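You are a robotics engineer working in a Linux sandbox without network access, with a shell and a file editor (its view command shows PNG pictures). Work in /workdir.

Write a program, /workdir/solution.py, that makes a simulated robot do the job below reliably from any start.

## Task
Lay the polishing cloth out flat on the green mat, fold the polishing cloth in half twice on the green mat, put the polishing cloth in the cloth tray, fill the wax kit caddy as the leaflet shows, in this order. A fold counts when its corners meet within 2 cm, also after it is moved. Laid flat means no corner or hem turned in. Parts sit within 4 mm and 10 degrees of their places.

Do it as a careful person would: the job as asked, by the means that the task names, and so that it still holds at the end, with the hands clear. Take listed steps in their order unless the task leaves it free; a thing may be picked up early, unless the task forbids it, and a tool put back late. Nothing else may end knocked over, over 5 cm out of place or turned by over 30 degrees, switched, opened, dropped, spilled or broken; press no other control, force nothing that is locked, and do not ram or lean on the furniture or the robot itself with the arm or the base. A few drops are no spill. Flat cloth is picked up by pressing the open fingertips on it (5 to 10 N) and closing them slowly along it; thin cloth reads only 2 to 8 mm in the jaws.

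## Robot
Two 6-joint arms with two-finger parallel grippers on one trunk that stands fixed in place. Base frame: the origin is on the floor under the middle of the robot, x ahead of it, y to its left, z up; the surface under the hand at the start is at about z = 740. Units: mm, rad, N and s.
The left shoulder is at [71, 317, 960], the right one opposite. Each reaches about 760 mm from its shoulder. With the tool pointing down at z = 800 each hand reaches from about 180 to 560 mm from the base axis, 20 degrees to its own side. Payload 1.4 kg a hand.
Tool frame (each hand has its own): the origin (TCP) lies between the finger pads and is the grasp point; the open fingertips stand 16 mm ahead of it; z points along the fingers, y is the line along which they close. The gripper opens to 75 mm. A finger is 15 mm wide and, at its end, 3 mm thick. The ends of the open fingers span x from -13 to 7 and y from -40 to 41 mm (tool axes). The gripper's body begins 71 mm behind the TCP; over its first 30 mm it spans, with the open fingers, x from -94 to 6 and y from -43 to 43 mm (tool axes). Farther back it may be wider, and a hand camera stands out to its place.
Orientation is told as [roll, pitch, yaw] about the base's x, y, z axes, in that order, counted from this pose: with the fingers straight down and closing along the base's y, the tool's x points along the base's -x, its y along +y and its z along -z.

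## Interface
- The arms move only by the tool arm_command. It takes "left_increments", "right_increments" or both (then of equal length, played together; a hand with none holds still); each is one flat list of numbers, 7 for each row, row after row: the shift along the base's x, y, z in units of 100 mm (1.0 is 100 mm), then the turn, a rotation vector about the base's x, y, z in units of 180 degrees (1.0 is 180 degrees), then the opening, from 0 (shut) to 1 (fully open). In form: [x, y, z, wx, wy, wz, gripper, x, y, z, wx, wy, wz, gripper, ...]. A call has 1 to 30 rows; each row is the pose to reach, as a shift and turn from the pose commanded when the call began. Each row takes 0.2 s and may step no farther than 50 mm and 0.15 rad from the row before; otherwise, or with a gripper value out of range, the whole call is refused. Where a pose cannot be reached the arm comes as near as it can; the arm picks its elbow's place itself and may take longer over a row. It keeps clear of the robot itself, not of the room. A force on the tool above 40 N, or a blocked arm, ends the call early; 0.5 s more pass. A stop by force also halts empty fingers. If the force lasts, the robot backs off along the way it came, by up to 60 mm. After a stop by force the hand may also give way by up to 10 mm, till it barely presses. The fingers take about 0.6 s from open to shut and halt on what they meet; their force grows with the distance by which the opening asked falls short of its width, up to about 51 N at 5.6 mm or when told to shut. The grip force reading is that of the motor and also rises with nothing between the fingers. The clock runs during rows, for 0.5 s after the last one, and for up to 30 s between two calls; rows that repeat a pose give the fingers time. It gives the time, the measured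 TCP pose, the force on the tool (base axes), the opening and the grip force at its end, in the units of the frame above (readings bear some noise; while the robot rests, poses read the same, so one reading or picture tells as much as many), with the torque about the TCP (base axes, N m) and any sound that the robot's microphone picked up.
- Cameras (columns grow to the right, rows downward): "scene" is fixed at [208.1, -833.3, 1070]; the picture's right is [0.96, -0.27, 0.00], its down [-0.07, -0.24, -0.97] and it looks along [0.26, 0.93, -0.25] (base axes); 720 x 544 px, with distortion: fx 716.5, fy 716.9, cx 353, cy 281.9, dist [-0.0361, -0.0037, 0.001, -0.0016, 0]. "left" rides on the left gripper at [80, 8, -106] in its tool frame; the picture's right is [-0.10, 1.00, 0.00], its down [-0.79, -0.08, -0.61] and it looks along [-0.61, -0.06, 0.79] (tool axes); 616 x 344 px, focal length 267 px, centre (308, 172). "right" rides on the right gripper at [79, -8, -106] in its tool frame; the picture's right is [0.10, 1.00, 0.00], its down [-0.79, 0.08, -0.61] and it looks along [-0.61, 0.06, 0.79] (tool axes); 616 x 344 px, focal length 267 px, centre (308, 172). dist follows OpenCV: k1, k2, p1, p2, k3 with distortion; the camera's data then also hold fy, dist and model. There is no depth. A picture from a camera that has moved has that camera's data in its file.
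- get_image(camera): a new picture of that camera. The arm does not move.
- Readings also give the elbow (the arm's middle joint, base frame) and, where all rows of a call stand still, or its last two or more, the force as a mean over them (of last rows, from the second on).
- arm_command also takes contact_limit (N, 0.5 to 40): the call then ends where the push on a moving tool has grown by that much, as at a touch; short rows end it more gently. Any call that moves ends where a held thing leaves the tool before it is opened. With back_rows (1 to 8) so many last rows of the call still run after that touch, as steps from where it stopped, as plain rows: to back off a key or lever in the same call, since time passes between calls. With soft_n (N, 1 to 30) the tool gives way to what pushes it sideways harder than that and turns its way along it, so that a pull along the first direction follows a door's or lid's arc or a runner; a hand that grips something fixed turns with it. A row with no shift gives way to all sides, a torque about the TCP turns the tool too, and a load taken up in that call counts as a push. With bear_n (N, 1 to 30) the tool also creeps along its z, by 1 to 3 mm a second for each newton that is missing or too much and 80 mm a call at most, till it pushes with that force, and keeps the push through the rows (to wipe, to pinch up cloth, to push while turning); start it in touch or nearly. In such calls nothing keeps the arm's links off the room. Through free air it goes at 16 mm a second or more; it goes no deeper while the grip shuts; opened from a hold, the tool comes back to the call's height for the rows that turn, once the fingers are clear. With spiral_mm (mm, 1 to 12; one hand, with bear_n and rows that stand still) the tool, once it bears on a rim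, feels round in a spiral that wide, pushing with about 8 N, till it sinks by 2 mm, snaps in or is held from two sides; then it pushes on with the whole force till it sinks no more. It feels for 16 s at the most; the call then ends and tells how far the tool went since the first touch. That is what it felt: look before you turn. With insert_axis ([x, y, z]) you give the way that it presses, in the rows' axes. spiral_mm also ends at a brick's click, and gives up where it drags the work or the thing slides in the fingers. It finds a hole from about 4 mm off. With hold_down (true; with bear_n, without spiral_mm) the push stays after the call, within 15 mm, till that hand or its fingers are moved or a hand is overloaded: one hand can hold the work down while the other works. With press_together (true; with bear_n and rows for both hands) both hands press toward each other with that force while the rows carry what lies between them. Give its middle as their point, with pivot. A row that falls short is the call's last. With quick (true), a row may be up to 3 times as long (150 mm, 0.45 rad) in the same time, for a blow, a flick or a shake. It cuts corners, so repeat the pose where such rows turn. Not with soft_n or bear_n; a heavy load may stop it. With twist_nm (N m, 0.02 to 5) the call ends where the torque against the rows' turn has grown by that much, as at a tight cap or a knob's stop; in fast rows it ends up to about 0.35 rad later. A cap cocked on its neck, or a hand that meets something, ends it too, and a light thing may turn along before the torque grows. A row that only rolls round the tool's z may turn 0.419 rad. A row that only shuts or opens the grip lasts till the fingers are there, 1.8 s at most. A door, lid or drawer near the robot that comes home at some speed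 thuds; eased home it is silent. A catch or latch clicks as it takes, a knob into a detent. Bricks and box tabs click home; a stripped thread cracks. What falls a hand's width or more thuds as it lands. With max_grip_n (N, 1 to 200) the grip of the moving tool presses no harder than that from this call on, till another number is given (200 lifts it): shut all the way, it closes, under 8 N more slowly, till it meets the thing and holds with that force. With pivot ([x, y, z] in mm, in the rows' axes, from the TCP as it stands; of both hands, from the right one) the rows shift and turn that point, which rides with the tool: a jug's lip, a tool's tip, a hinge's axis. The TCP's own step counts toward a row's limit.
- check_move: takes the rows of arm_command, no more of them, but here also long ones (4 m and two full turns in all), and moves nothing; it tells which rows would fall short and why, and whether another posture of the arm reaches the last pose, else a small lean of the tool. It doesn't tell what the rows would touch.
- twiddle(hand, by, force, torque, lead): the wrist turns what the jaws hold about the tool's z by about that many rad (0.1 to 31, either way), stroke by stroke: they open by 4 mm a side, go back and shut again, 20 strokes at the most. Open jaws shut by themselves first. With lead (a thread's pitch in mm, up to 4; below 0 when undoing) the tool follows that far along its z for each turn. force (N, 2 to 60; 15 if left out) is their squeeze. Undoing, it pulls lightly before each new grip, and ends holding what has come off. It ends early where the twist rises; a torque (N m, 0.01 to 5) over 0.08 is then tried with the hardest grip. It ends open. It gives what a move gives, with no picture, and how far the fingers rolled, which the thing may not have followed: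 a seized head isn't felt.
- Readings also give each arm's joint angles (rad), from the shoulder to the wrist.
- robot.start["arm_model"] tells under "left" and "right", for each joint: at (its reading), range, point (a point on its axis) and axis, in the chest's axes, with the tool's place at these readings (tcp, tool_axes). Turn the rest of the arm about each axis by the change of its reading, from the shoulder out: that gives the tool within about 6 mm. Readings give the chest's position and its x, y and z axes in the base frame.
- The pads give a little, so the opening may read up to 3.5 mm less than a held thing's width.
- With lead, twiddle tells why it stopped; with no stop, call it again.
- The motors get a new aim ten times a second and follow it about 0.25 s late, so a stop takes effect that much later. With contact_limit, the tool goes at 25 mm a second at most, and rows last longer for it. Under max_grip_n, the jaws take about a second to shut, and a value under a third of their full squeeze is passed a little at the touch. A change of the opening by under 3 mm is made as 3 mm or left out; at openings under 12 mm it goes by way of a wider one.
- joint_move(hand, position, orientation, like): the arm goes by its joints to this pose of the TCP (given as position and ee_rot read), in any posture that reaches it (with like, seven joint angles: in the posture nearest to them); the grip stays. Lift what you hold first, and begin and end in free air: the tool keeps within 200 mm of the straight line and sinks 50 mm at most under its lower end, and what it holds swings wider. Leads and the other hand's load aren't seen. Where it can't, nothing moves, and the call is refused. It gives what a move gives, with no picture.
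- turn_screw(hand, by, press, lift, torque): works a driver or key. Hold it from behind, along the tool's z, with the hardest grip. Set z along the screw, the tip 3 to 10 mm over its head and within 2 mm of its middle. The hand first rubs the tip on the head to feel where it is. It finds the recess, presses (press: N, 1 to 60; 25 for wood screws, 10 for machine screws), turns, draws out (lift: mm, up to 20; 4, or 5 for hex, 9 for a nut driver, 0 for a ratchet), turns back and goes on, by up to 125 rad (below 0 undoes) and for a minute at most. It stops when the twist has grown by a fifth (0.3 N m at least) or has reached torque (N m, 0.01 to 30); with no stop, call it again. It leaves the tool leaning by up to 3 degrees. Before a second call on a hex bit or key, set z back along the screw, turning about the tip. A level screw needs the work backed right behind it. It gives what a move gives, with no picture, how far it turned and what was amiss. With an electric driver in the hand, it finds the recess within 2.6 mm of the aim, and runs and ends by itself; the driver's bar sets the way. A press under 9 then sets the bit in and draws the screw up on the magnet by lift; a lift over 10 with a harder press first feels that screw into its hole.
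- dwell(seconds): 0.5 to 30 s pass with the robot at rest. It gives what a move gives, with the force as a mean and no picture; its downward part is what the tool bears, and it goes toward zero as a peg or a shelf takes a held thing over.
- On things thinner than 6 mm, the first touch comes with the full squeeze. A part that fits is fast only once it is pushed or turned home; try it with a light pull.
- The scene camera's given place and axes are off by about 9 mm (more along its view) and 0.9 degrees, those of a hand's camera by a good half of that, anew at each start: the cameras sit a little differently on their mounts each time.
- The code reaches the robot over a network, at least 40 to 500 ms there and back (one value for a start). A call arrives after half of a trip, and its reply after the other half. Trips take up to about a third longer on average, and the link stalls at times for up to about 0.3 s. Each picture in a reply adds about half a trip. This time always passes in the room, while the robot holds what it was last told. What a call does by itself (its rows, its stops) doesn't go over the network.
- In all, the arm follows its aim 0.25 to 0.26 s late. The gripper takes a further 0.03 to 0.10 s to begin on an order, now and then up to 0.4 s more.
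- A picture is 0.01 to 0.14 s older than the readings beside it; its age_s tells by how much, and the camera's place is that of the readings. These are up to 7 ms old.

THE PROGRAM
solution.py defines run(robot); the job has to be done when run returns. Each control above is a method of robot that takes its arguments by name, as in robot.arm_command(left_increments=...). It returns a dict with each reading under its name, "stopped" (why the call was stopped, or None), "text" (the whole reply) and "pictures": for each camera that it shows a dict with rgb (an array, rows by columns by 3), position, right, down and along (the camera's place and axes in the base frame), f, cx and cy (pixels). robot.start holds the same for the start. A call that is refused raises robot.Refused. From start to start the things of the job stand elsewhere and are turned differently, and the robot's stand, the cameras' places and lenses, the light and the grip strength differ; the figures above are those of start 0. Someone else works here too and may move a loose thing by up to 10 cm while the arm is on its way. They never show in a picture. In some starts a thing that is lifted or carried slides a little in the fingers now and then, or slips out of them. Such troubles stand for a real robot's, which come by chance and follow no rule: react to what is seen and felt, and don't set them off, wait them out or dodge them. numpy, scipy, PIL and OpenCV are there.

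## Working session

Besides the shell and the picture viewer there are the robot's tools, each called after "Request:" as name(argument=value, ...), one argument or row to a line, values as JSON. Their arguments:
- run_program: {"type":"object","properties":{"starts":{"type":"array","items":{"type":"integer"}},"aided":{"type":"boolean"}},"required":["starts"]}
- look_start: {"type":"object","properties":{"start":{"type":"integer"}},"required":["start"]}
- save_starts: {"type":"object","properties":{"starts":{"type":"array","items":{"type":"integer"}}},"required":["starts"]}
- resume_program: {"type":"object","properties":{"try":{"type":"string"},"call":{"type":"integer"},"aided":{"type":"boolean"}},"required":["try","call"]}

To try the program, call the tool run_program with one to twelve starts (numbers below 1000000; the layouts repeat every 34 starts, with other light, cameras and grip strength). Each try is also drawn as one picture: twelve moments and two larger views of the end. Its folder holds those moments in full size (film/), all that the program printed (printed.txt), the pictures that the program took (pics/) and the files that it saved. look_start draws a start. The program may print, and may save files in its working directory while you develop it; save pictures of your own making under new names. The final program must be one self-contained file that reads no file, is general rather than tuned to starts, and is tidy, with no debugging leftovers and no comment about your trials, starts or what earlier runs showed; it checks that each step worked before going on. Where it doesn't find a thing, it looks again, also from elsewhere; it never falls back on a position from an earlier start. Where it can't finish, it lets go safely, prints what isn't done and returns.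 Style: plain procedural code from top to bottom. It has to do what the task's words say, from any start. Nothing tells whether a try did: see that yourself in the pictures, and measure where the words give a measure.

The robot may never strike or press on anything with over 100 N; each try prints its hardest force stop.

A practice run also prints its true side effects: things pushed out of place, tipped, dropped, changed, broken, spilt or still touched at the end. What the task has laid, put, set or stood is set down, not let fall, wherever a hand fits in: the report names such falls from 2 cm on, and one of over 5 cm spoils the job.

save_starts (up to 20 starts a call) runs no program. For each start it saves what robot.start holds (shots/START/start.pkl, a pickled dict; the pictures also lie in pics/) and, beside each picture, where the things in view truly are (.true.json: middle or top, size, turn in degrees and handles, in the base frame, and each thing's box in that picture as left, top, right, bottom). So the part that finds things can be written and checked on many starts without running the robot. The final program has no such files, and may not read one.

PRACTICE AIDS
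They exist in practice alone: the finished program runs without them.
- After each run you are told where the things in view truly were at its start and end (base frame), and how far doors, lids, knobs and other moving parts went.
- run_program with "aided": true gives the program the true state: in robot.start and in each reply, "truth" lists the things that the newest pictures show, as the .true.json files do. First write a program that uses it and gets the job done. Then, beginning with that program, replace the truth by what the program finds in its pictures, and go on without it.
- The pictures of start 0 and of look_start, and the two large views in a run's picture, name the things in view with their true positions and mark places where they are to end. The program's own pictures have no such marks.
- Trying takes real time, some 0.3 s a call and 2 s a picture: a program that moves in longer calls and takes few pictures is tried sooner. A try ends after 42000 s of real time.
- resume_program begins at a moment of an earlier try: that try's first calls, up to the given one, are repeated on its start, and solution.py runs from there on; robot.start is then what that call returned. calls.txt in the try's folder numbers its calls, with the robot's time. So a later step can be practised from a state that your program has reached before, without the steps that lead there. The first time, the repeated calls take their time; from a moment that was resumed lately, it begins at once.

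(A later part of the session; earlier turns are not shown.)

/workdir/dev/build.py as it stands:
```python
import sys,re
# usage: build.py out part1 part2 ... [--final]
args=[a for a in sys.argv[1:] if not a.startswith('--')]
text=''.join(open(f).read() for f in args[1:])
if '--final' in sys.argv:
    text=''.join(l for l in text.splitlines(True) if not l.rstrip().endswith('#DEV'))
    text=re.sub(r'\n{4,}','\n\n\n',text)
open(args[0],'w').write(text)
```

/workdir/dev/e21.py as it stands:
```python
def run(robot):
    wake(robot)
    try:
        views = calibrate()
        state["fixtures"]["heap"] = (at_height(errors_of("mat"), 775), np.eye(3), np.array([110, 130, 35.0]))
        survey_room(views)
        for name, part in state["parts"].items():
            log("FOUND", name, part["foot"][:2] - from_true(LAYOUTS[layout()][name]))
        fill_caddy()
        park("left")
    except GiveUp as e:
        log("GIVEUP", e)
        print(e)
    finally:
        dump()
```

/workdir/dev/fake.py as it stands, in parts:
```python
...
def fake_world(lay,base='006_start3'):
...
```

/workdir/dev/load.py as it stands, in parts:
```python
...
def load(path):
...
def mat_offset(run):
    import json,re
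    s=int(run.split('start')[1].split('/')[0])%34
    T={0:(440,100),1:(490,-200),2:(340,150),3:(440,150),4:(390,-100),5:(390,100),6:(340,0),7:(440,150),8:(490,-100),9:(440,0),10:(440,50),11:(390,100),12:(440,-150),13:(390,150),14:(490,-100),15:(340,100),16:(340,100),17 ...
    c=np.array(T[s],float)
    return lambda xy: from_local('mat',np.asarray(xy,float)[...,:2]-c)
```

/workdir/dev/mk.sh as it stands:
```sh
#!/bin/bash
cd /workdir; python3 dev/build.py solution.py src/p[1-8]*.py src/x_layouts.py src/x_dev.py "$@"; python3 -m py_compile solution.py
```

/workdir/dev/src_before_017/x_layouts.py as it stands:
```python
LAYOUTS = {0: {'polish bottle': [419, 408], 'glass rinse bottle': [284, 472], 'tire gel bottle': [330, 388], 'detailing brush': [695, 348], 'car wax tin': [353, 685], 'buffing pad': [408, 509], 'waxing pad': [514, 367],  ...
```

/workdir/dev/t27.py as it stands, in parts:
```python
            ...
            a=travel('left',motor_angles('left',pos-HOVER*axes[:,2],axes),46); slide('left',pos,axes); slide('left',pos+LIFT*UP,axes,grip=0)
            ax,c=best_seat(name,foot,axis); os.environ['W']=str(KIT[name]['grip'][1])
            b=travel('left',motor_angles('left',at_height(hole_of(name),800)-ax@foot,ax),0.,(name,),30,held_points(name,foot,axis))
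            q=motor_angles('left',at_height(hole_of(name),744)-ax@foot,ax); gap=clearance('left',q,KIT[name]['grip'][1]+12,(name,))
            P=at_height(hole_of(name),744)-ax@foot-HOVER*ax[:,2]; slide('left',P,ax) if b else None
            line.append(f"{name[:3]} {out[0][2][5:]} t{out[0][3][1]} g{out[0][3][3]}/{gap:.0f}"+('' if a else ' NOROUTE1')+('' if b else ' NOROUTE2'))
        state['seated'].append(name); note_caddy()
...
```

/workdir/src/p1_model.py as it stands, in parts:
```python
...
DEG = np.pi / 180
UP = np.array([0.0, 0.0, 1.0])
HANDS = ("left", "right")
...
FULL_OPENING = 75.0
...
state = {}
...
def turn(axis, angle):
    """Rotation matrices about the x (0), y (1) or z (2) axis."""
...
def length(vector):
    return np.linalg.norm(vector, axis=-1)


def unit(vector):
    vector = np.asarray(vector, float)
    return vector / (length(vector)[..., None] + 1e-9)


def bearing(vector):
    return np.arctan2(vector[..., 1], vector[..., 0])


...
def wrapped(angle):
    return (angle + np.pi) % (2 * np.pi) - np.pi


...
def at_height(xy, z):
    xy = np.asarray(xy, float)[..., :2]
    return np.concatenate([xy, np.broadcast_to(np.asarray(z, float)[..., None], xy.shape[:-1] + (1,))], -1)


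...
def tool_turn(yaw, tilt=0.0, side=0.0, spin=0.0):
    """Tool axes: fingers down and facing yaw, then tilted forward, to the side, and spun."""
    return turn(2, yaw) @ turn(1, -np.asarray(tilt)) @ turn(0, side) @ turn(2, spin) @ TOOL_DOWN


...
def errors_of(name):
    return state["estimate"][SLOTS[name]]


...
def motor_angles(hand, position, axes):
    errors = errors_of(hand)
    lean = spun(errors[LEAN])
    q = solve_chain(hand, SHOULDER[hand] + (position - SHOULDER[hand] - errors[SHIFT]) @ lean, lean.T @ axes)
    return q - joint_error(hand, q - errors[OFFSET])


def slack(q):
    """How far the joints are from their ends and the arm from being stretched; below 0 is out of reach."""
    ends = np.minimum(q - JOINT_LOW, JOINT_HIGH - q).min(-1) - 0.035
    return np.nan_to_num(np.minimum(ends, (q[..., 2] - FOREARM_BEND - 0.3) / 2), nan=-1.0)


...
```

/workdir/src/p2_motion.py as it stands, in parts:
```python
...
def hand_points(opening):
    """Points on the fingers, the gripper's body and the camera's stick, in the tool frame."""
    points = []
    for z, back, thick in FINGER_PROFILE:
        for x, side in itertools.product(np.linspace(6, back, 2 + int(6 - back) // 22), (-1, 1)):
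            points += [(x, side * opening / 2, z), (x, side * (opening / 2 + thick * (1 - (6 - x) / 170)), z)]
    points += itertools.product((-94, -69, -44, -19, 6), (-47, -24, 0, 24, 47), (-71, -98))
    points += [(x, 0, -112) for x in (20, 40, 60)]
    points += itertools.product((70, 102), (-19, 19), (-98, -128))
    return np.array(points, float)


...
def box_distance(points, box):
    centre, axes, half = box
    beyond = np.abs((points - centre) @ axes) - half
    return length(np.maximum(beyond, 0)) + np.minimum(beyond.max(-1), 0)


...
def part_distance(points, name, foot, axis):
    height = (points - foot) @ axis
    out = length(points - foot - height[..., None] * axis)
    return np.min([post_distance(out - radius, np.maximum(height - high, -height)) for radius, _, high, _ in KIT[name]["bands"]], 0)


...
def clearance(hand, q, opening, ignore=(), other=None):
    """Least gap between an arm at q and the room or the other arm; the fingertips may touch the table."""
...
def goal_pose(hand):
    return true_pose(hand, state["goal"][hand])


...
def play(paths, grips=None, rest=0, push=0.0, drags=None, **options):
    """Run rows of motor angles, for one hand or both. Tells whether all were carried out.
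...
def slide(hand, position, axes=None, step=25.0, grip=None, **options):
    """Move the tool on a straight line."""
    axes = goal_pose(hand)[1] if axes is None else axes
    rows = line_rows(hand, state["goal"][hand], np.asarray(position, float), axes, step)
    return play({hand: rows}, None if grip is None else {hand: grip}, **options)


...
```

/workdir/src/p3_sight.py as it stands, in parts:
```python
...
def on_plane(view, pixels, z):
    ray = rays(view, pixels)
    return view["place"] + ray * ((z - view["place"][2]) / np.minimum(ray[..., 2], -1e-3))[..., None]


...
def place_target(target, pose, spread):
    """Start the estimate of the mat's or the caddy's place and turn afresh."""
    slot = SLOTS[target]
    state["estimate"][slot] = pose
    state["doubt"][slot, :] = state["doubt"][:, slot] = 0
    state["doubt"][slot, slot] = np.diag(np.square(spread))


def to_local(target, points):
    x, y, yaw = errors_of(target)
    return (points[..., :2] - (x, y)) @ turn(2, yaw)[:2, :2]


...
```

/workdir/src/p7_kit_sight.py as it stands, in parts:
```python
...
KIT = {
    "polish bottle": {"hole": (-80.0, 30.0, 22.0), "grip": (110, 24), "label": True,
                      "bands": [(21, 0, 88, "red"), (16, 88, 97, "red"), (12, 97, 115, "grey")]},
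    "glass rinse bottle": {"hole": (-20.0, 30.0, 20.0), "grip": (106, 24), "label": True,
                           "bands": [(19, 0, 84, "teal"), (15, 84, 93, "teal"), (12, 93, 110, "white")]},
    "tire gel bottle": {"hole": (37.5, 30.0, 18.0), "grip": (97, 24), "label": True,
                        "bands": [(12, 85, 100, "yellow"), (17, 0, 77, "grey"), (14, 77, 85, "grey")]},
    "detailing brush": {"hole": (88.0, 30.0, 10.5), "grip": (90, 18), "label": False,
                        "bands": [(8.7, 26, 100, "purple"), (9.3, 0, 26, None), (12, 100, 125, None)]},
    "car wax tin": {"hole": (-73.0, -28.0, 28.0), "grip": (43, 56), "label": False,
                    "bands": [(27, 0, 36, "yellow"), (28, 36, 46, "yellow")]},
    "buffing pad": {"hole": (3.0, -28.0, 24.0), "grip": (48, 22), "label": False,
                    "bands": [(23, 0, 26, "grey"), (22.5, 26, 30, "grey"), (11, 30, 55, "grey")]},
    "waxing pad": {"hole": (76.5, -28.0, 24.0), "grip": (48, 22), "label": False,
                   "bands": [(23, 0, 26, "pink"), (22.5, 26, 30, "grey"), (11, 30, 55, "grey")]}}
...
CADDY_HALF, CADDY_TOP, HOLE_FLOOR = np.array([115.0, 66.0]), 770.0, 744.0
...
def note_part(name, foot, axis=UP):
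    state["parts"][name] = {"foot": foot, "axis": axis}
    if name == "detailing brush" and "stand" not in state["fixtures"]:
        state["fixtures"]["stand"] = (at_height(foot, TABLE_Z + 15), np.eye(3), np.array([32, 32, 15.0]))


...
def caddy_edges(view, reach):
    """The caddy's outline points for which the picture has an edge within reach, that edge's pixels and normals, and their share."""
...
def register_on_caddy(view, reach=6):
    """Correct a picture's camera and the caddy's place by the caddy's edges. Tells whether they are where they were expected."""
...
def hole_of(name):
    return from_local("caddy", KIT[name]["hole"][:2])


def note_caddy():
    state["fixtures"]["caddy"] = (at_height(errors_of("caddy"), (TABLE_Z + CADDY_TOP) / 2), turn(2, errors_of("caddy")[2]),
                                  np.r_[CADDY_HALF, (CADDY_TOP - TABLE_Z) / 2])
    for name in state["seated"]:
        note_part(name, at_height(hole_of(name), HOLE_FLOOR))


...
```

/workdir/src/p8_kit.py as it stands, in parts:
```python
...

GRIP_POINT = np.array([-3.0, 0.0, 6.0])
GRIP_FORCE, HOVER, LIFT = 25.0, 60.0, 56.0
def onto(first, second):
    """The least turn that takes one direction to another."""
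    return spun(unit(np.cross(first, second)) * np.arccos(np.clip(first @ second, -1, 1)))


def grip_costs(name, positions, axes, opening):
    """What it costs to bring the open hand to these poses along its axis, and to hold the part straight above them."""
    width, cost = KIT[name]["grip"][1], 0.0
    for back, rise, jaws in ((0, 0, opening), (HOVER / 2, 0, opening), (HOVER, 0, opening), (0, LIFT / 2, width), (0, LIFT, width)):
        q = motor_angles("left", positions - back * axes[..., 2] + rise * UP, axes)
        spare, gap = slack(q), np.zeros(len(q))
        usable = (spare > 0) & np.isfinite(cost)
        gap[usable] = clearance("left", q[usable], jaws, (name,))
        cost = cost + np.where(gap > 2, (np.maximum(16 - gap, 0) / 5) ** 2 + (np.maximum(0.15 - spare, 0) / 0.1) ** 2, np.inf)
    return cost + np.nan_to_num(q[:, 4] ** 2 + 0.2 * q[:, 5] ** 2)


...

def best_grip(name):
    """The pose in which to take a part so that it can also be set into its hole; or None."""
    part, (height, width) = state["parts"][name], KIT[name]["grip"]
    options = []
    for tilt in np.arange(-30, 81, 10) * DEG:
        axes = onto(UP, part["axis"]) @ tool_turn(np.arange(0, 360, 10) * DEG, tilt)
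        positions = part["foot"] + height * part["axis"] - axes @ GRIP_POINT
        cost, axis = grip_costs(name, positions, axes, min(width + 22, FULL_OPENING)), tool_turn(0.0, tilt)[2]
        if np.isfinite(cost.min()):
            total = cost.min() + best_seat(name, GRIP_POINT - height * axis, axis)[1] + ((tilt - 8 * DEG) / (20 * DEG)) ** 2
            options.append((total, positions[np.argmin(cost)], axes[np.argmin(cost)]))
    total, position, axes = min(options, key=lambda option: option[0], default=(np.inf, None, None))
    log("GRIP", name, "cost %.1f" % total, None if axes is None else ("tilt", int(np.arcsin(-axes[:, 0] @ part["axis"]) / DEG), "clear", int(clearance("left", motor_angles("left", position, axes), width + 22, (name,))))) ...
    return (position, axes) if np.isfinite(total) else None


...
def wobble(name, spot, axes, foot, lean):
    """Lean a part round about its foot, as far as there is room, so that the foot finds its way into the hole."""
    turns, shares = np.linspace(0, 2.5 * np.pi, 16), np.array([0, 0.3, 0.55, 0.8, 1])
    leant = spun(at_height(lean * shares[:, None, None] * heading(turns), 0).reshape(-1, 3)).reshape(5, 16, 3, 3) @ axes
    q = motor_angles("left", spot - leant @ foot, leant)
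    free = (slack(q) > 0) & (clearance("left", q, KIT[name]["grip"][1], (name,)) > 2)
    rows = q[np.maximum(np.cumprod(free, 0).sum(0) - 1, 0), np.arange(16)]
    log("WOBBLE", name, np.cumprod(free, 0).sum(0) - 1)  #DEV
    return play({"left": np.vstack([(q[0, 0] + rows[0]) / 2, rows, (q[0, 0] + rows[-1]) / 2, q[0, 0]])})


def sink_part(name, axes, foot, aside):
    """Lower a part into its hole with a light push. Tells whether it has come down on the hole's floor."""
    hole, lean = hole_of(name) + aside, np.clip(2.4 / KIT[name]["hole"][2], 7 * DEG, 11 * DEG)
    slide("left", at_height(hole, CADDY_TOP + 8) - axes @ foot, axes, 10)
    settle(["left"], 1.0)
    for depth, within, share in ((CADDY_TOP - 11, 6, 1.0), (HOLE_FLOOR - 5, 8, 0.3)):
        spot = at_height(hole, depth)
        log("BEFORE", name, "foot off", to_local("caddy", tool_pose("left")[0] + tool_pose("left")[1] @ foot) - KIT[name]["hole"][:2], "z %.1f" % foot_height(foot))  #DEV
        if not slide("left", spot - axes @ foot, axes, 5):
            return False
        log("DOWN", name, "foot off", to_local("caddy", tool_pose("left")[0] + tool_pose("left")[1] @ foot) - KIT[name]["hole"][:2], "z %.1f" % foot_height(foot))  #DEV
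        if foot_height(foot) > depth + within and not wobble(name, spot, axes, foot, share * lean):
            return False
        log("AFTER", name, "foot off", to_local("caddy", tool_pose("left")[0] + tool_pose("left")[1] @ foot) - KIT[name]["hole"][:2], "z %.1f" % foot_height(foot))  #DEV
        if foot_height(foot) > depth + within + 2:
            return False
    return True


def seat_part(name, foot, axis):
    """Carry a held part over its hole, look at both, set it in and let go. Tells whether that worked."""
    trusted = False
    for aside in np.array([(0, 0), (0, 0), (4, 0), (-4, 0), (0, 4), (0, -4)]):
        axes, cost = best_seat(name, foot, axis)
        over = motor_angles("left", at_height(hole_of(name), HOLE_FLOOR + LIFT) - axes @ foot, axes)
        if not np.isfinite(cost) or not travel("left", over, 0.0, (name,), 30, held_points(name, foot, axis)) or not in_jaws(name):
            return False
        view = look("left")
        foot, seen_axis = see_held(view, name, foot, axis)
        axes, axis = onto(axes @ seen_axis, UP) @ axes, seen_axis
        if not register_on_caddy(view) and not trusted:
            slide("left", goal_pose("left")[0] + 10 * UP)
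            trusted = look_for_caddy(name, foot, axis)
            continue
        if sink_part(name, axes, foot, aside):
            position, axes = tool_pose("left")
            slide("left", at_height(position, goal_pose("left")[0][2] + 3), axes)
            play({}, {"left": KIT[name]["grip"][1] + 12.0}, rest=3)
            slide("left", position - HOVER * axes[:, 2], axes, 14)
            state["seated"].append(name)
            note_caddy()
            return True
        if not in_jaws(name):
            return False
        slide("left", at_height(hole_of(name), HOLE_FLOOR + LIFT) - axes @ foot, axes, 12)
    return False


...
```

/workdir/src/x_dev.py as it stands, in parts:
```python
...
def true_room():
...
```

```bash
cd /workdir; python3 - <<'E'
def rep(a,b):
    global s
    assert a in s, a
    s=s.replace(a,b)
p='/workdir/src/p2_motion.py'; s=open(p).read()
rep('itertools.product((70, 102), (-19, 19), (-98, -128))','itertools.product((70, 100), (-19, 0, 19), (-96, -126))')
open(p,'w').write(s)
p='/workdir/src/p7_kit_sight.py'; s=open(p).read()
rep('"grip": (110, 24)','"grip": (109, 24)');rep('"grip": (106, 24)','"grip": (104, 24)');rep('"grip": (97, 24)','"grip": (95, 24)')
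rep('"grip": (43, 56)','"grip": (42, 56)');rep('"grip": (48, 22)','"grip": (49, 22)')
open(p,'w').write(s)
p='/workdir/src/p8_kit.py'; s=open(p).read()
rep('GRIP_POINT = np.array([-3.0, 0.0, 6.0])','GRIP_POINT = np.array([-2.0, 0.0, 8.0])')
old=s[s.index('def grip_costs'):s.index('def best_grip')]
rep(old,'''def grip_costs(name, positions, axes, moves):
    """What it costs to hold these poses, each drawn back along the tool, raised and opened as the moves say."""
    cost = np.zeros(len(axes))
    for back, rise, opening in moves:
        q = motor_angles("left", positions - back * axes[..., 2] + rise * UP, axes)
        spare, gap = slack(q), np.zeros(len(q))
        usable = (spare > 0) & np.isfinite(cost)
        gap[usable] = clearance("left", q[usable], opening, (name,))
        cost += np.where(gap > 1, (np.maximum(16 - gap, 0) / 5) ** 2 + (np.maximum(0.12 - spare, 0) / 0.1) ** 2, np.inf)
    return cost + np.nan_to_num(q[:, 4] ** 2 + 0.2 * q[:, 5] ** 2)


def loose_opening(name):
    return max(KIT[name]["grip"][1], 24) + 9.0


def best_seat(name, foot, axis):
    """How to set a part into its hole when its foot and axis lie so in the tool's frame.

    Gives the cost, the tool's axes, and how deep the hand can take the foot between the other parts.
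    """
    level = tool_turn(0.0, np.arctan2(-axis[0], -axis[2]))
    axes, options = turn(2, np.arange(0, 360, 7.5) * DEG) @ onto(level @ axis, UP) @ level, []
    for short in (0.0, 8.0, 15.0):
        cost = grip_costs(name, at_height(hole_of(name), HOLE_FLOOR) - axes @ foot, axes,
                          [(0, rise, loose_opening(name)) for rise in (short, (short + LIFT) / 2, LIFT)])
        options.append((cost.min() + 0.6 * short, axes[np.argmin(cost)], HOLE_FLOOR + short))
        if cost.min() < 5:
            break
    return min(options, key=lambda option: option[0])


''')
rep('''    options = []
    for tilt in np.arange(-30, 81, 10) * DEG:''','''    options, opening = [], min(width + 22, FULL_OPENING)
    moves = (0, 0, opening), (HOVER / 2, 0, opening), (HOVER, 0, opening), (0, LIFT, width)
    for tilt in np.arange(-28, 81, 7) * DEG:''')
rep('grip_costs(name, positions, axes, min(width + 22, FULL_OPENING))','grip_costs(name, positions, axes, moves)')
rep('axis, axis)[1] + ((tilt','axis, axis)[0] + ((tilt')
rep('''def sink_part(name, axes, foot, aside):
    """Lower a part into its hole with a light push. Tells whether it has come down on the hole's floor."""''','''def sink_part(name, axes, foot, aside, lowest):
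    """Lower a part into its hole with a light push. Tells whether its foot has come down that low."""''')
rep('(HOLE_FLOOR - 5, 8, 0.3))','(lowest - 5 * (lowest == HOLE_FLOOR), 8, 0.3))')
rep('axes, cost = best_seat(name, foot, axis)','cost, axes, lowest = best_seat(name, foot, axis)')
rep('sink_part(name, axes, foot, aside):','sink_part(name, axes, foot, aside, lowest):')
rep('''            play({}, {"left": KIT[name]["grip"][1] + 12.0}, rest=3)
            slide("left", position - HOVER * axes[:, 2], axes, 14)''','''            play({}, {"left": loose_opening(name)}, rest=3)
            slide("left", at_height(position, position[2] + HOLE_FLOOR + LIFT - lowest), axes, 12)''')
rep('''slide("left", at_height(position, goal_pose("left")[0][2] + 3), axes)''','''slide("left", position - UP, axes)''')
open(p,'w').write(s)
p='/workdir/dev/t27.py'; s=open(p).read()
rep('ax,c=best_seat','c,ax,low=best_seat'); rep("at_height(hole_of(name),744)-ax@foot,ax); gap=clearance('left',q,KIT[name]['grip'][1]+12","at_height(hole_of(name),low)-ax@foot,ax); gap=clearance('left',q,loose_opening(name)")
rep("P=at_height(hole_of(name),744)-ax@foot-HOVER*ax[:,2]; slide('left',P,ax) if b else None","pass")
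rep('''/{gap:.0f}"+''','''/{gap:.0f}"+(f' DROP{low-744:.0f}' if low>744 else '')+''')
open(p,'w').write(s)
E
cd dev; ./mk.sh dev/e21.py; (python3 t27.py $(seq 0 16) > /tmp/a.txt 2>&1 & python3 t27.py $(seq 17 33) > /tmp/b.txt 2>&1; wait); cat /tmp/a.txt /tmp/b.txt | awk -F'|' '{split($1,a," "); print a[1], $4,$5,$6,$7}'; grep -c NOROUTE /tmp/a.txt /tmp/b.txt
```

```text
0  det 7.7 t49 g43/8   car 6.6 t21 g83/4   buf 4.0 t42 g56/12   wax NONE 458 8s
1  det 7.8 t62 g20/14   car 3.9 t14 g71/6   buf 0.6 t14 g41/13   wax 0.9 t21 g70/13 6s
2  det 0.4 t21 g53/28   car 9.8 t42 g32/5   buf 1.1 t21 g58/13   wax 0.2 t7 g21/14 7s
3  det 2.6 t35 g52/13   car 5.2 t21 g45/6   buf 9.8 t42 g24/5   wax NONE 328 7s
4  det 1.9 t35 g47/16   car 3.9 t14 g28/6   buf 0.5 t14 g26/13   wax 0.5 t14 g31/13 9s
5  det 1.8 t35 g52/16   car 3.5 t0 g48/8   buf 0.4 t14 g32/13   wax 0.8 t0 g96/15 6s
6  det 0.4 t21 g53/16   car 2.8 t0 g27/8   buf 0.2 t7 g62/14   wax 4.3 t-28 g13/14 7s
7  det 3.3 t42 g52/16   car 4.7 t21 g22/6   buf 0.4 t14 g72/13   wax 0.6 t0 g96/15 6s
8  det 8.2 t62 g46/14   car 4.7 t21 g72/6   buf 1.1 t21 g81/13   wax 6.9 t28 g29/5 7s
9  det 4.5 t42 g52/10   car 2.9 t0 g55/8   buf 1.1 t21 g90/13   wax 4.3 t42 g54/12 8s
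10  det 11.5 t70 g33/10   car 4.2 t-7 g58/7   buf 1.7 t28 g59/12   wax 4.0 t42 g58/12 8s
11  det 1.0 t28 g53/15   car 18.8 t35 g49/2 DROP15   buf 5.7 t28 g84/6   wax 6.8 t28 g87/5 8s
12  det 3.1 t42 g22/14   car 3.3 t7 g32/7   buf 0.5 t14 g48/13   wax 0.9 t21 g33/13 7s
13  det 3.5 t42 g52/12   car 4.0 t14 g29/6   buf 2.9 t35 g75/12   wax 9.5 t42 g58/5 8s
14  det 5.8 t56 g38/22   car 7.7 t35 g29/5   buf 0.8 t14 g59/12   wax 0.3 t7 g47/14 8s
15  det 1.1 t28 g53/17   car 3.2 t0 g18/8   buf 0.3 t0 g65/15   wax 1.6 t21 g90/11 8s
16  det 0.4 t21 g53/15   car 3.3 t7 g37/7   buf 0.4 t14 g33/13   wax 0.7 t0 g71/15 6s
17  det 4.4 t49 g39/15   car 3.2 t7 g55/7   buf 0.4 t14 g50/13   wax 0.9 t0 g37/15 7s
18  det 1.8 t35 g52/16   car 3.1 t0 g50/8   buf 0.3 t7 g30/14   wax 1.8 t21 g26/11 7s
19  det 1.8 t35 g52/19   car 9.8 t49 g33/5   buf 1.7 t28 g58/12   wax 1.0 t21 g84/12 6s
20  det 7.7 t62 g20/15   car 3.9 t14 g18/6   buf 0.4 t14 g35/13   wax 0.9 t21 g85/13 5s
21  det 6.2 t56 g20/14   car 3.9 t14 g20/6   buf 0.4 t14 g83/13   wax 0.9 t21 g38/13 6s
22  det 2.9 t42 g52/16   car 8.1 t42 g37/5   buf 0.9 t21 g90/13   wax 1.0 t21 g90/13 6s
23  det 0.6 t21 g53/15   car 3.2 t7 g19/7   buf 0.4 t14 g77/13   wax 0.9 t21 g62/13 6s
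24  det 2.9 t42 g52/16   car 6.9 t35 g26/5   buf 1.6 t28 g87/12   wax 1.0 t0 g95/15 6s
25  det 4.3 t49 g52/16   car 4.3 t-7 g48/7   buf 0.4 t14 g70/13   wax 0.8 t0 g96/15 5s
26  det 2.9 t42 g52/27   car 18.8 t56 g15/5   buf 2.7 t35 g39/12   wax 0.7 t14 g34/13 7s
27  det 6.1 t56 g52/17   car 9.6 t49 g33/5   buf 2.5 t35 g75/12   wax 1.2 t21 g90/13 6s
28  det 9.3 t62 g31/14   car 3.2 t7 g51/7   buf 0.4 t14 g37/13   wax 0.9 t21 g44/13 6s
29  det 6.2 t56 g52/14   car 7.1 t28 g39/5   buf 9.5 t35 g34/2   wax NONE 287 6s
30  det 3.1 t42 g18/14   car 3.5 t7 g54/7   buf 0.5 t14 g61/13   wax 0.9 t21 g78/13 7s
31  det 1.0 t28 g46/16   car 3.2 t7 g37/7   buf 0.4 t14 g25/13   wax 0.9 t21 g46/13 7s
32  det 1.8 t35 g52/24   car 7.1 t35 g18/5   buf 0.6 t14 g25/13   wax 0.3 t0 g54/15 7s
33  det 1.1 t28 g49/15   car 3.5 t7 g38/7   buf 0.4 t14 g64/13   wax 1.0 t21 g25/13 7s
/tmp/a.txt:0
/tmp/b.txt:0
```

```bash
cd /workdir/dev; cat > t28.py <<'E'
from fake import *
import sys
S.log=lambda *w: None
for lay in (0,3,29):
    load('006_start3'); fake_world.__globals__['true_room']=lambda:None
    fake_world(lay); state['seated']=[]; true_room(); L=LAYOUTS[lay]
    state['fixtures'].pop('leaflet')
    place_target('caddy',(*L['wax kit caddy'],L['caddy yaw']*DEG),(1,1,.01)); state['seated']=list(KIT)[:6]; note_caddy()
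    name='waxing pad'
    h,w=KIT[name]['grip']; hole=hole_of(name); b=bearing(hole-(60,300))
    print(lay,'dist',length(hole-(60,300)),'rel',wrapped(L['caddy yaw']*DEG-b)/DEG)
    for short in (0,15):
      for t in range(28,84,7):
        yaw=np.arange(-180,180,2.5)*DEG; axes=tool_turn(b+yaw,t*DEG)
        pos=at_height(hole,744+h)-axes@GRIP_POINT; gap=np.full(len(yaw),99.); sl=np.full(len(yaw),9.)
        for rise in (short,(short+40)/2,40):
            q=motor_angles('left',pos+rise*UP,axes); sl=np.minimum(sl,slack(q)); gap=np.minimum(gap,clearance('left',q,31,(name,)))
        if sl.max()<0: continue
        k=np.argmax(np.where(sl>0,gap,-99)); M=hand_points(31); P=pos[k]+short*UP+M@axes[k].T
        d={n:part_distance(P,n,p['foot'],p['axis']) for n,p in state['parts'].items() if n!=name}; d['caddy']=box_distance(P,state['fixtures']['caddy']); n=min(d,key=lambda n:d[n].min())
        print(f"  short {short} tilt {t} gap {gap[k]:.0f} yaw {yaw[k]/DEG:.0f} (reach {yaw[sl>0].min()/DEG:.0f}..{yaw[sl>0].max()/DEG:.0f}) sl {sl[k]:.2f}",n,M[d[n].argmin()])
E
python3 t28.py
```

```text
0 dist 680.3273272013566 rel 22.617905056306
  short 0 tilt 49 gap -6 yaw -10 (reach -10..12) sl 0.02 glass rinse bottle [  40.    0. -112.]
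  short 0 tilt 56 gap -4 yaw -25 (reach -30..32) sl 0.11 tire gel bottle [  6.   15.5 -63. ]
  short 0 tilt 63 gap -5 yaw -28 (reach -40..40) sl 0.21 tire gel bottle [  6.   0. -71.]
  short 0 tilt 70 gap -8 yaw -38 (reach -45..45) sl 0.19 tire gel bottle [  6.   0. -71.]
  short 0 tilt 77 gap -23 yaw -10 (reach -50..50) sl 0.40 caddy [  70.  -19. -126.]
  short 15 tilt 49 gap -5 yaw -10 (reach -10..12) sl 0.02 glass rinse bottle [ 70.   0. -96.]
  short 15 tilt 56 gap -2 yaw -28 (reach -30..32) sl 0.08 tire gel bottle [  6.   15.5 -63. ]
  short 15 tilt 63 gap -3 yaw -28 (reach -40..40) sl 0.21 tire gel bottle [  6.   0. -71.]
  short 15 tilt 70 gap -4 yaw -28 (reach -45..45) sl 0.29 caddy [100. -19. -96.]
  short 15 tilt 77 gap -8 yaw 50 (reach -50..50) sl 0.04 caddy [ 70.  19. -96.]
3 dist 637.8288403046158 rel 49.23702141810736
  short 0 tilt 42 gap -3 yaw -22 (reach -28..28) sl 0.08 detailing brush [  6.  24. -71.]
  short 0 tilt 49 gap -1 yaw 2 (reach -42..42) sl 0.30 tire gel bottle [  6.   15.5 -63. ]
  short 0 tilt 56 gap -4 yaw 0 (reach -50..50) sl 0.40 tire gel bottle [  6.   0. -71.]
  short 0 tilt 63 gap -5 yaw -30 (reach -55..55) sl 0.38 detailing brush [  6.   15.5 -52. ]
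  short 0 tilt 70 gap -7 yaw -58 (reach -58..58) sl 0.06 detailing brush [-44.   0. -71.]
  short 0 tilt 77 gap -23 yaw 0 (reach -60..60) sl 0.52 tire gel bottle [  6.   15.5 -63. ]
  short 15 tilt 42 gap 0 yaw 5 (reach -28..28) sl 0.15 glass rinse bottle [ 70. -19. -96.]
  short 15 tilt 49 gap 1 yaw 2 (reach -42..42) sl 0.30 detailing brush [-12.   36.1 -52. ]
  short 15 tilt 56 gap -1 yaw -2 (reach -50..50) sl 0.40 detailing brush [-12.   36.1 -52. ]
  short 15 tilt 63 gap -3 yaw -28 (reach -55..55) sl 0.40 tire gel bottle [  6. -24. -71.]
  short 15 tilt 70 gap -2 yaw -55 (reach -58..58) sl 0.14 detailing brush [-19.   0. -71.]
  short 15 tilt 77 gap -8 yaw -10 (reach -60..60) sl 0.55 glass rinse bottle [  6. -47. -98.]
29 dist 651.622679646923 rel 56.50456106009594
  short 0 tilt 42 gap -3 yaw -15 (reach -15..15) sl 0.00 detailing brush [  6.  24. -71.]
  short 0 tilt 49 gap -1 yaw 10 (reach -35..35) sl 0.22 tire gel bottle [  6.   15.5 -63. ]
  short 0 tilt 56 gap -3 yaw 7 (reach -45..45) sl 0.34 tire gel bottle [  6.   0. -71.]
  short 0 tilt 63 gap -5 yaw -22 (reach -50..50) sl 0.37 detailing brush [  6.   15.5 -52. ]
  short 0 tilt 70 gap -7 yaw -22 (reach -55..55) sl 0.43 tire gel bottle [-19. -24. -71.]
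  short 0 tilt 77 gap -23 yaw 0 (reach -58..58) sl 0.51 glass rinse bottle [  6. -47. -98.]
  short 15 tilt 42 gap 0 yaw 10 (reach -15..15) sl 0.03 detailing brush [-12.   36.1 -52. ]
  short 15 tilt 49 gap 1 yaw 10 (reach -35..35) sl 0.22 detailing brush [-12.   36.1 -52. ]
  short 15 tilt 56 gap -1 yaw 5 (reach -45..45) sl 0.34 detailing brush [-12.   36.1 -52. ]
  short 15 tilt 63 gap -3 yaw -20 (reach -50..50) sl 0.38 tire gel bottle [  6. -24. -71.]
  short 15 tilt 70 gap -2 yaw -50 (reach -55..55) sl 0.16 detailing brush [  6.  -15.5 -52. ]
  short 15 tilt 77 gap -8 yaw -2 (reach -58..58) sl 0.52 glass rinse bottle [  6. -47. -98.]
```

```bash
cd /workdir; python3 - <<'E'
def rep(a,b):
    global s
    assert a in s, a
    s=s.replace(a,b)
p='/workdir/src/p8_kit.py'; s=open(p).read()
rep('def grip_costs(name, positions, axes, moves):','def grip_costs(name, positions, axes, moves, least):')
rep('spare, gap = slack(q), np.zeros(len(q))','spare, gap = slack(q), np.full(len(q), -99.0)')
rep('np.where(gap > 1, (np.maximum(16 - gap, 0) / 5) ** 2 +','np.where(gap > least, (np.maximum(16 - gap, 0) / 5) ** 2 + 4 * np.maximum(3 - gap, 0) +')
rep('for rise in (short, (short + LIFT) / 2, LIFT)])','for rise in (short, (short + LIFT) / 2, LIFT)], -5)')
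rep('grip_costs(name, positions, axes, moves)','grip_costs(name, positions, axes, moves, 2)')
rep('''    free = (slack(q) > 0) & (clearance("left", q, KIT[name]["grip"][1], (name,)) > 2)''','''    gap = clearance("left", q, KIT[name]["grip"][1], (name,))
    free = (slack(q) > 0) & (gap > min(1, gap[0, 0] - 3))''')
open(p,'w').write(s)
E
cd dev; ./mk.sh dev/e21.py; python3 t27.py 0 3 29 11
```

```text
0 pol 0.4 t21 g69/73 | gla 1.5 t28 g24/27 | tir 3.3 t42 g60/13 | det 7.7 t49 g43/8 | car 6.6 t21 g83/4 | buf 4.0 t42 g56/12 | wax 71.2 t56 g22/-4 7s
3 pol 5.9 t56 g14/59 | gla 0.5 t21 g64/20 | tir 1.2 t28 g60/15 | det 2.6 t35 g52/13 | car 5.2 t21 g45/6 | buf 9.8 t42 g24/5 | wax 41.9 t42 g58/0 DROP15 7s
29 pol 0.4 t21 g67/73 | gla 1.0 t28 g92/18 | tir 1.9 t35 g82/17 | det 6.2 t56 g52/14 | car 7.1 t28 g39/5 | buf 12.1 t35 g34/2 | wax 56.7 t49 g40/-3 DROP15 6s
11 pol 1.0 t28 g27/50 | gla 0.6 t21 g79/21 | tir 0.4 t21 g55/20 | det 1.0 t28 g53/15 | car 21.5 t35 g49/2 DROP15 | buf 5.7 t28 g84/6 | wax 6.8 t28 g87/5 7s
```

```bash
cd /workdir/dev; cat > t29.py <<'E'
from load import *
S.log=lambda *w: None
R={}
H=np.array([p['hole'] for p in KIT.values()])
for s in (0,1,2,4,9,10,13,14,22,27,29):
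    V=load(f'011_start{s}'); L=S.LAYOUTS[s]; conv=mat_offset(f'011_start{s}')
    state.update(parts={},fixtures={},seated=[],wood={h:np.array([.19,.35,5.]) for h in HANDS})
    for n in KIT: note_part(n,at_height(conv(np.array(L[n])),740))
    place_target('caddy',(*conv(np.array(L['wax kit caddy'])),L['caddy yaw']*DEG+errors_of('mat')[2]),(5,5,.03))
    out=[]
    for v in V:
        if v.get('tag')=='caddy':
            ok=register_on_caddy(v); out.append((ok,round(caddy_edges(v,1)[3],2)))
            if ok:
                P,px,n,_=caddy_edges(v,2); Q=to_local('caddy',on_plane(v,px,P[:,2])); loc=to_local('caddy',P)
                d=np.abs(length(loc[:,None]-H[:,:2])-H[:,2]); k=d.argmin(1); rim=d.min(1)<0.01
                for j in range(7):
                    m=rim&(k==j); u=unit(loc[m]-H[j,:2]); R.setdefault(j,[]).append(np.c_[u,np.ones(m.sum()),length(Q[m]-H[j,:2])-H[j,2]])
                for ax in (0,1):
                    for sg in (-1,1):
                        for z in (740,770):
                            m=~rim&(np.abs(loc[:,ax]*sg-CADDY_HALF[ax])<.01)&(P[:,2]==z); R.setdefault((ax,sg,z),[]).append(Q[m,ax]*sg)
    print(s,out,errors_of('caddy')[:2]-conv(np.array(L['wax kit caddy'])))
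np.set_printoptions(precision=2)
for k,r in R.items():
    if isinstance(k,int):
        A=np.vstack(r); A=A[np.abs(A[:,3])<2]; x=np.linalg.lstsq(A[:,:3],A[:,3],rcond=None)[0]; print(list(KIT)[k],H[k]+x,np.std(A[:,3]-A[:,:3]@x).round(2),len(A))
    else: a=np.concatenate(r); print(k,np.median(a).round(2),len(a))
E
python3 t29.py
```

```text
0 [(True, np.float64(0.74)), (True, np.float64(0.93)), (True, np.float64(0.85)), (True, np.float64(0.99))] [-1.  -0.8]
1 [(True, np.float64(0.74)), (True, np.float64(0.87)), (True, np.float64(0.82)), (True, np.float64(0.87))] [-0.5  0.8]
2 [(True, np.float64(0.8)), (True, np.float64(0.83)), (True, np.float64(0.86)), (True, np.float64(0.89))] [ 0.2 -0. ]
4 [(True, np.float64(0.93)), (True, np.float64(0.93)), (True, np.float64(0.92)), (True, np.float64(0.96))] [-2.4  1.2]
9 [(True, np.float64(0.84)), (True, np.float64(0.93)), (True, np.float64(0.89)), (True, np.float64(0.75))] [-1.   1.1]
10 [(True, np.float64(0.82)), (True, np.float64(0.87)), (True, np.float64(0.92)), (True, np.float64(0.91))] [0.3 1. ]
13 [(True, np.float64(0.73)), (True, np.float64(0.99)), (True, np.float64(0.85)), (True, np.float64(1.0))] [-2.5  2.9]
14 [(True, np.float64(0.83)), (True, np.float64(0.91)), (True, np.float64(0.91)), (True, np.float64(0.85))] [ 1.9 -0.8]
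22 [(True, np.float64(0.82)), (True, np.float64(0.89)), (True, np.float64(0.82)), (True, np.float64(0.91))] [1.7 0.1]
27 [(True, np.float64(0.84)), (True, np.float64(0.88)), (True, np.float64(0.91)), (True, np.float64(0.89))] [ 1.  -1.1]
29 [(True, np.float64(0.75)), (True, np.float64(0.91)), (True, np.float64(1.0)), (True, np.float64(0.93))] [0.1 0.4]
polish bottle [-80.12  30.03  21.72] 0.35 1135
glass rinse bottle [-20.03  30.06  19.65] 0.35 990
tire gel bottle [38.09 30.15 17.59] 0.38 941
detailing brush [88.18 30.15  9.99] 0.47 637
car wax tin [-73.97 -28.15  27.76] 0.36 1391
buffing pad [  4.02 -28.16  23.71] 0.36 1042
waxing pad [ 76.28 -28.1   23.69] 0.42 1189
(0, -1, 740) 114.74 191
(0, -1, 770) 115.0 279
(0, 1, 740) 114.79 149
(0, 1, 770) 115.0 284
(1, -1, 740) 65.75 259
(1, -1, 770) 66.0 368
(1, 1, 740) 66.0 380
(1, 1, 770) 66.0 355
```

```bash
cd /workdir; sed -i 's/(37.5, 30.0, 18.0)/(38.0, 30.0, 18.0)/; s/(88.0, 30.0, 10.5)/(88.0, 30.0, 10.2)/; s/(-73.0, -28.0, 28.0)/(-74.0, -28.0, 28.0)/; s/(3.0, -28.0, 24.0)/(4.0, -28.0, 24.0)/; s/(76.5, -28.0, 24.0)/(76.0, -28.0, 24.0)/' src/p7_kit_sight.py; cd dev; ./mk.sh dev/e21.py; python3 -m pyflakes ../solution.py 2>/dev/null | head
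```

```text
(no output)
```

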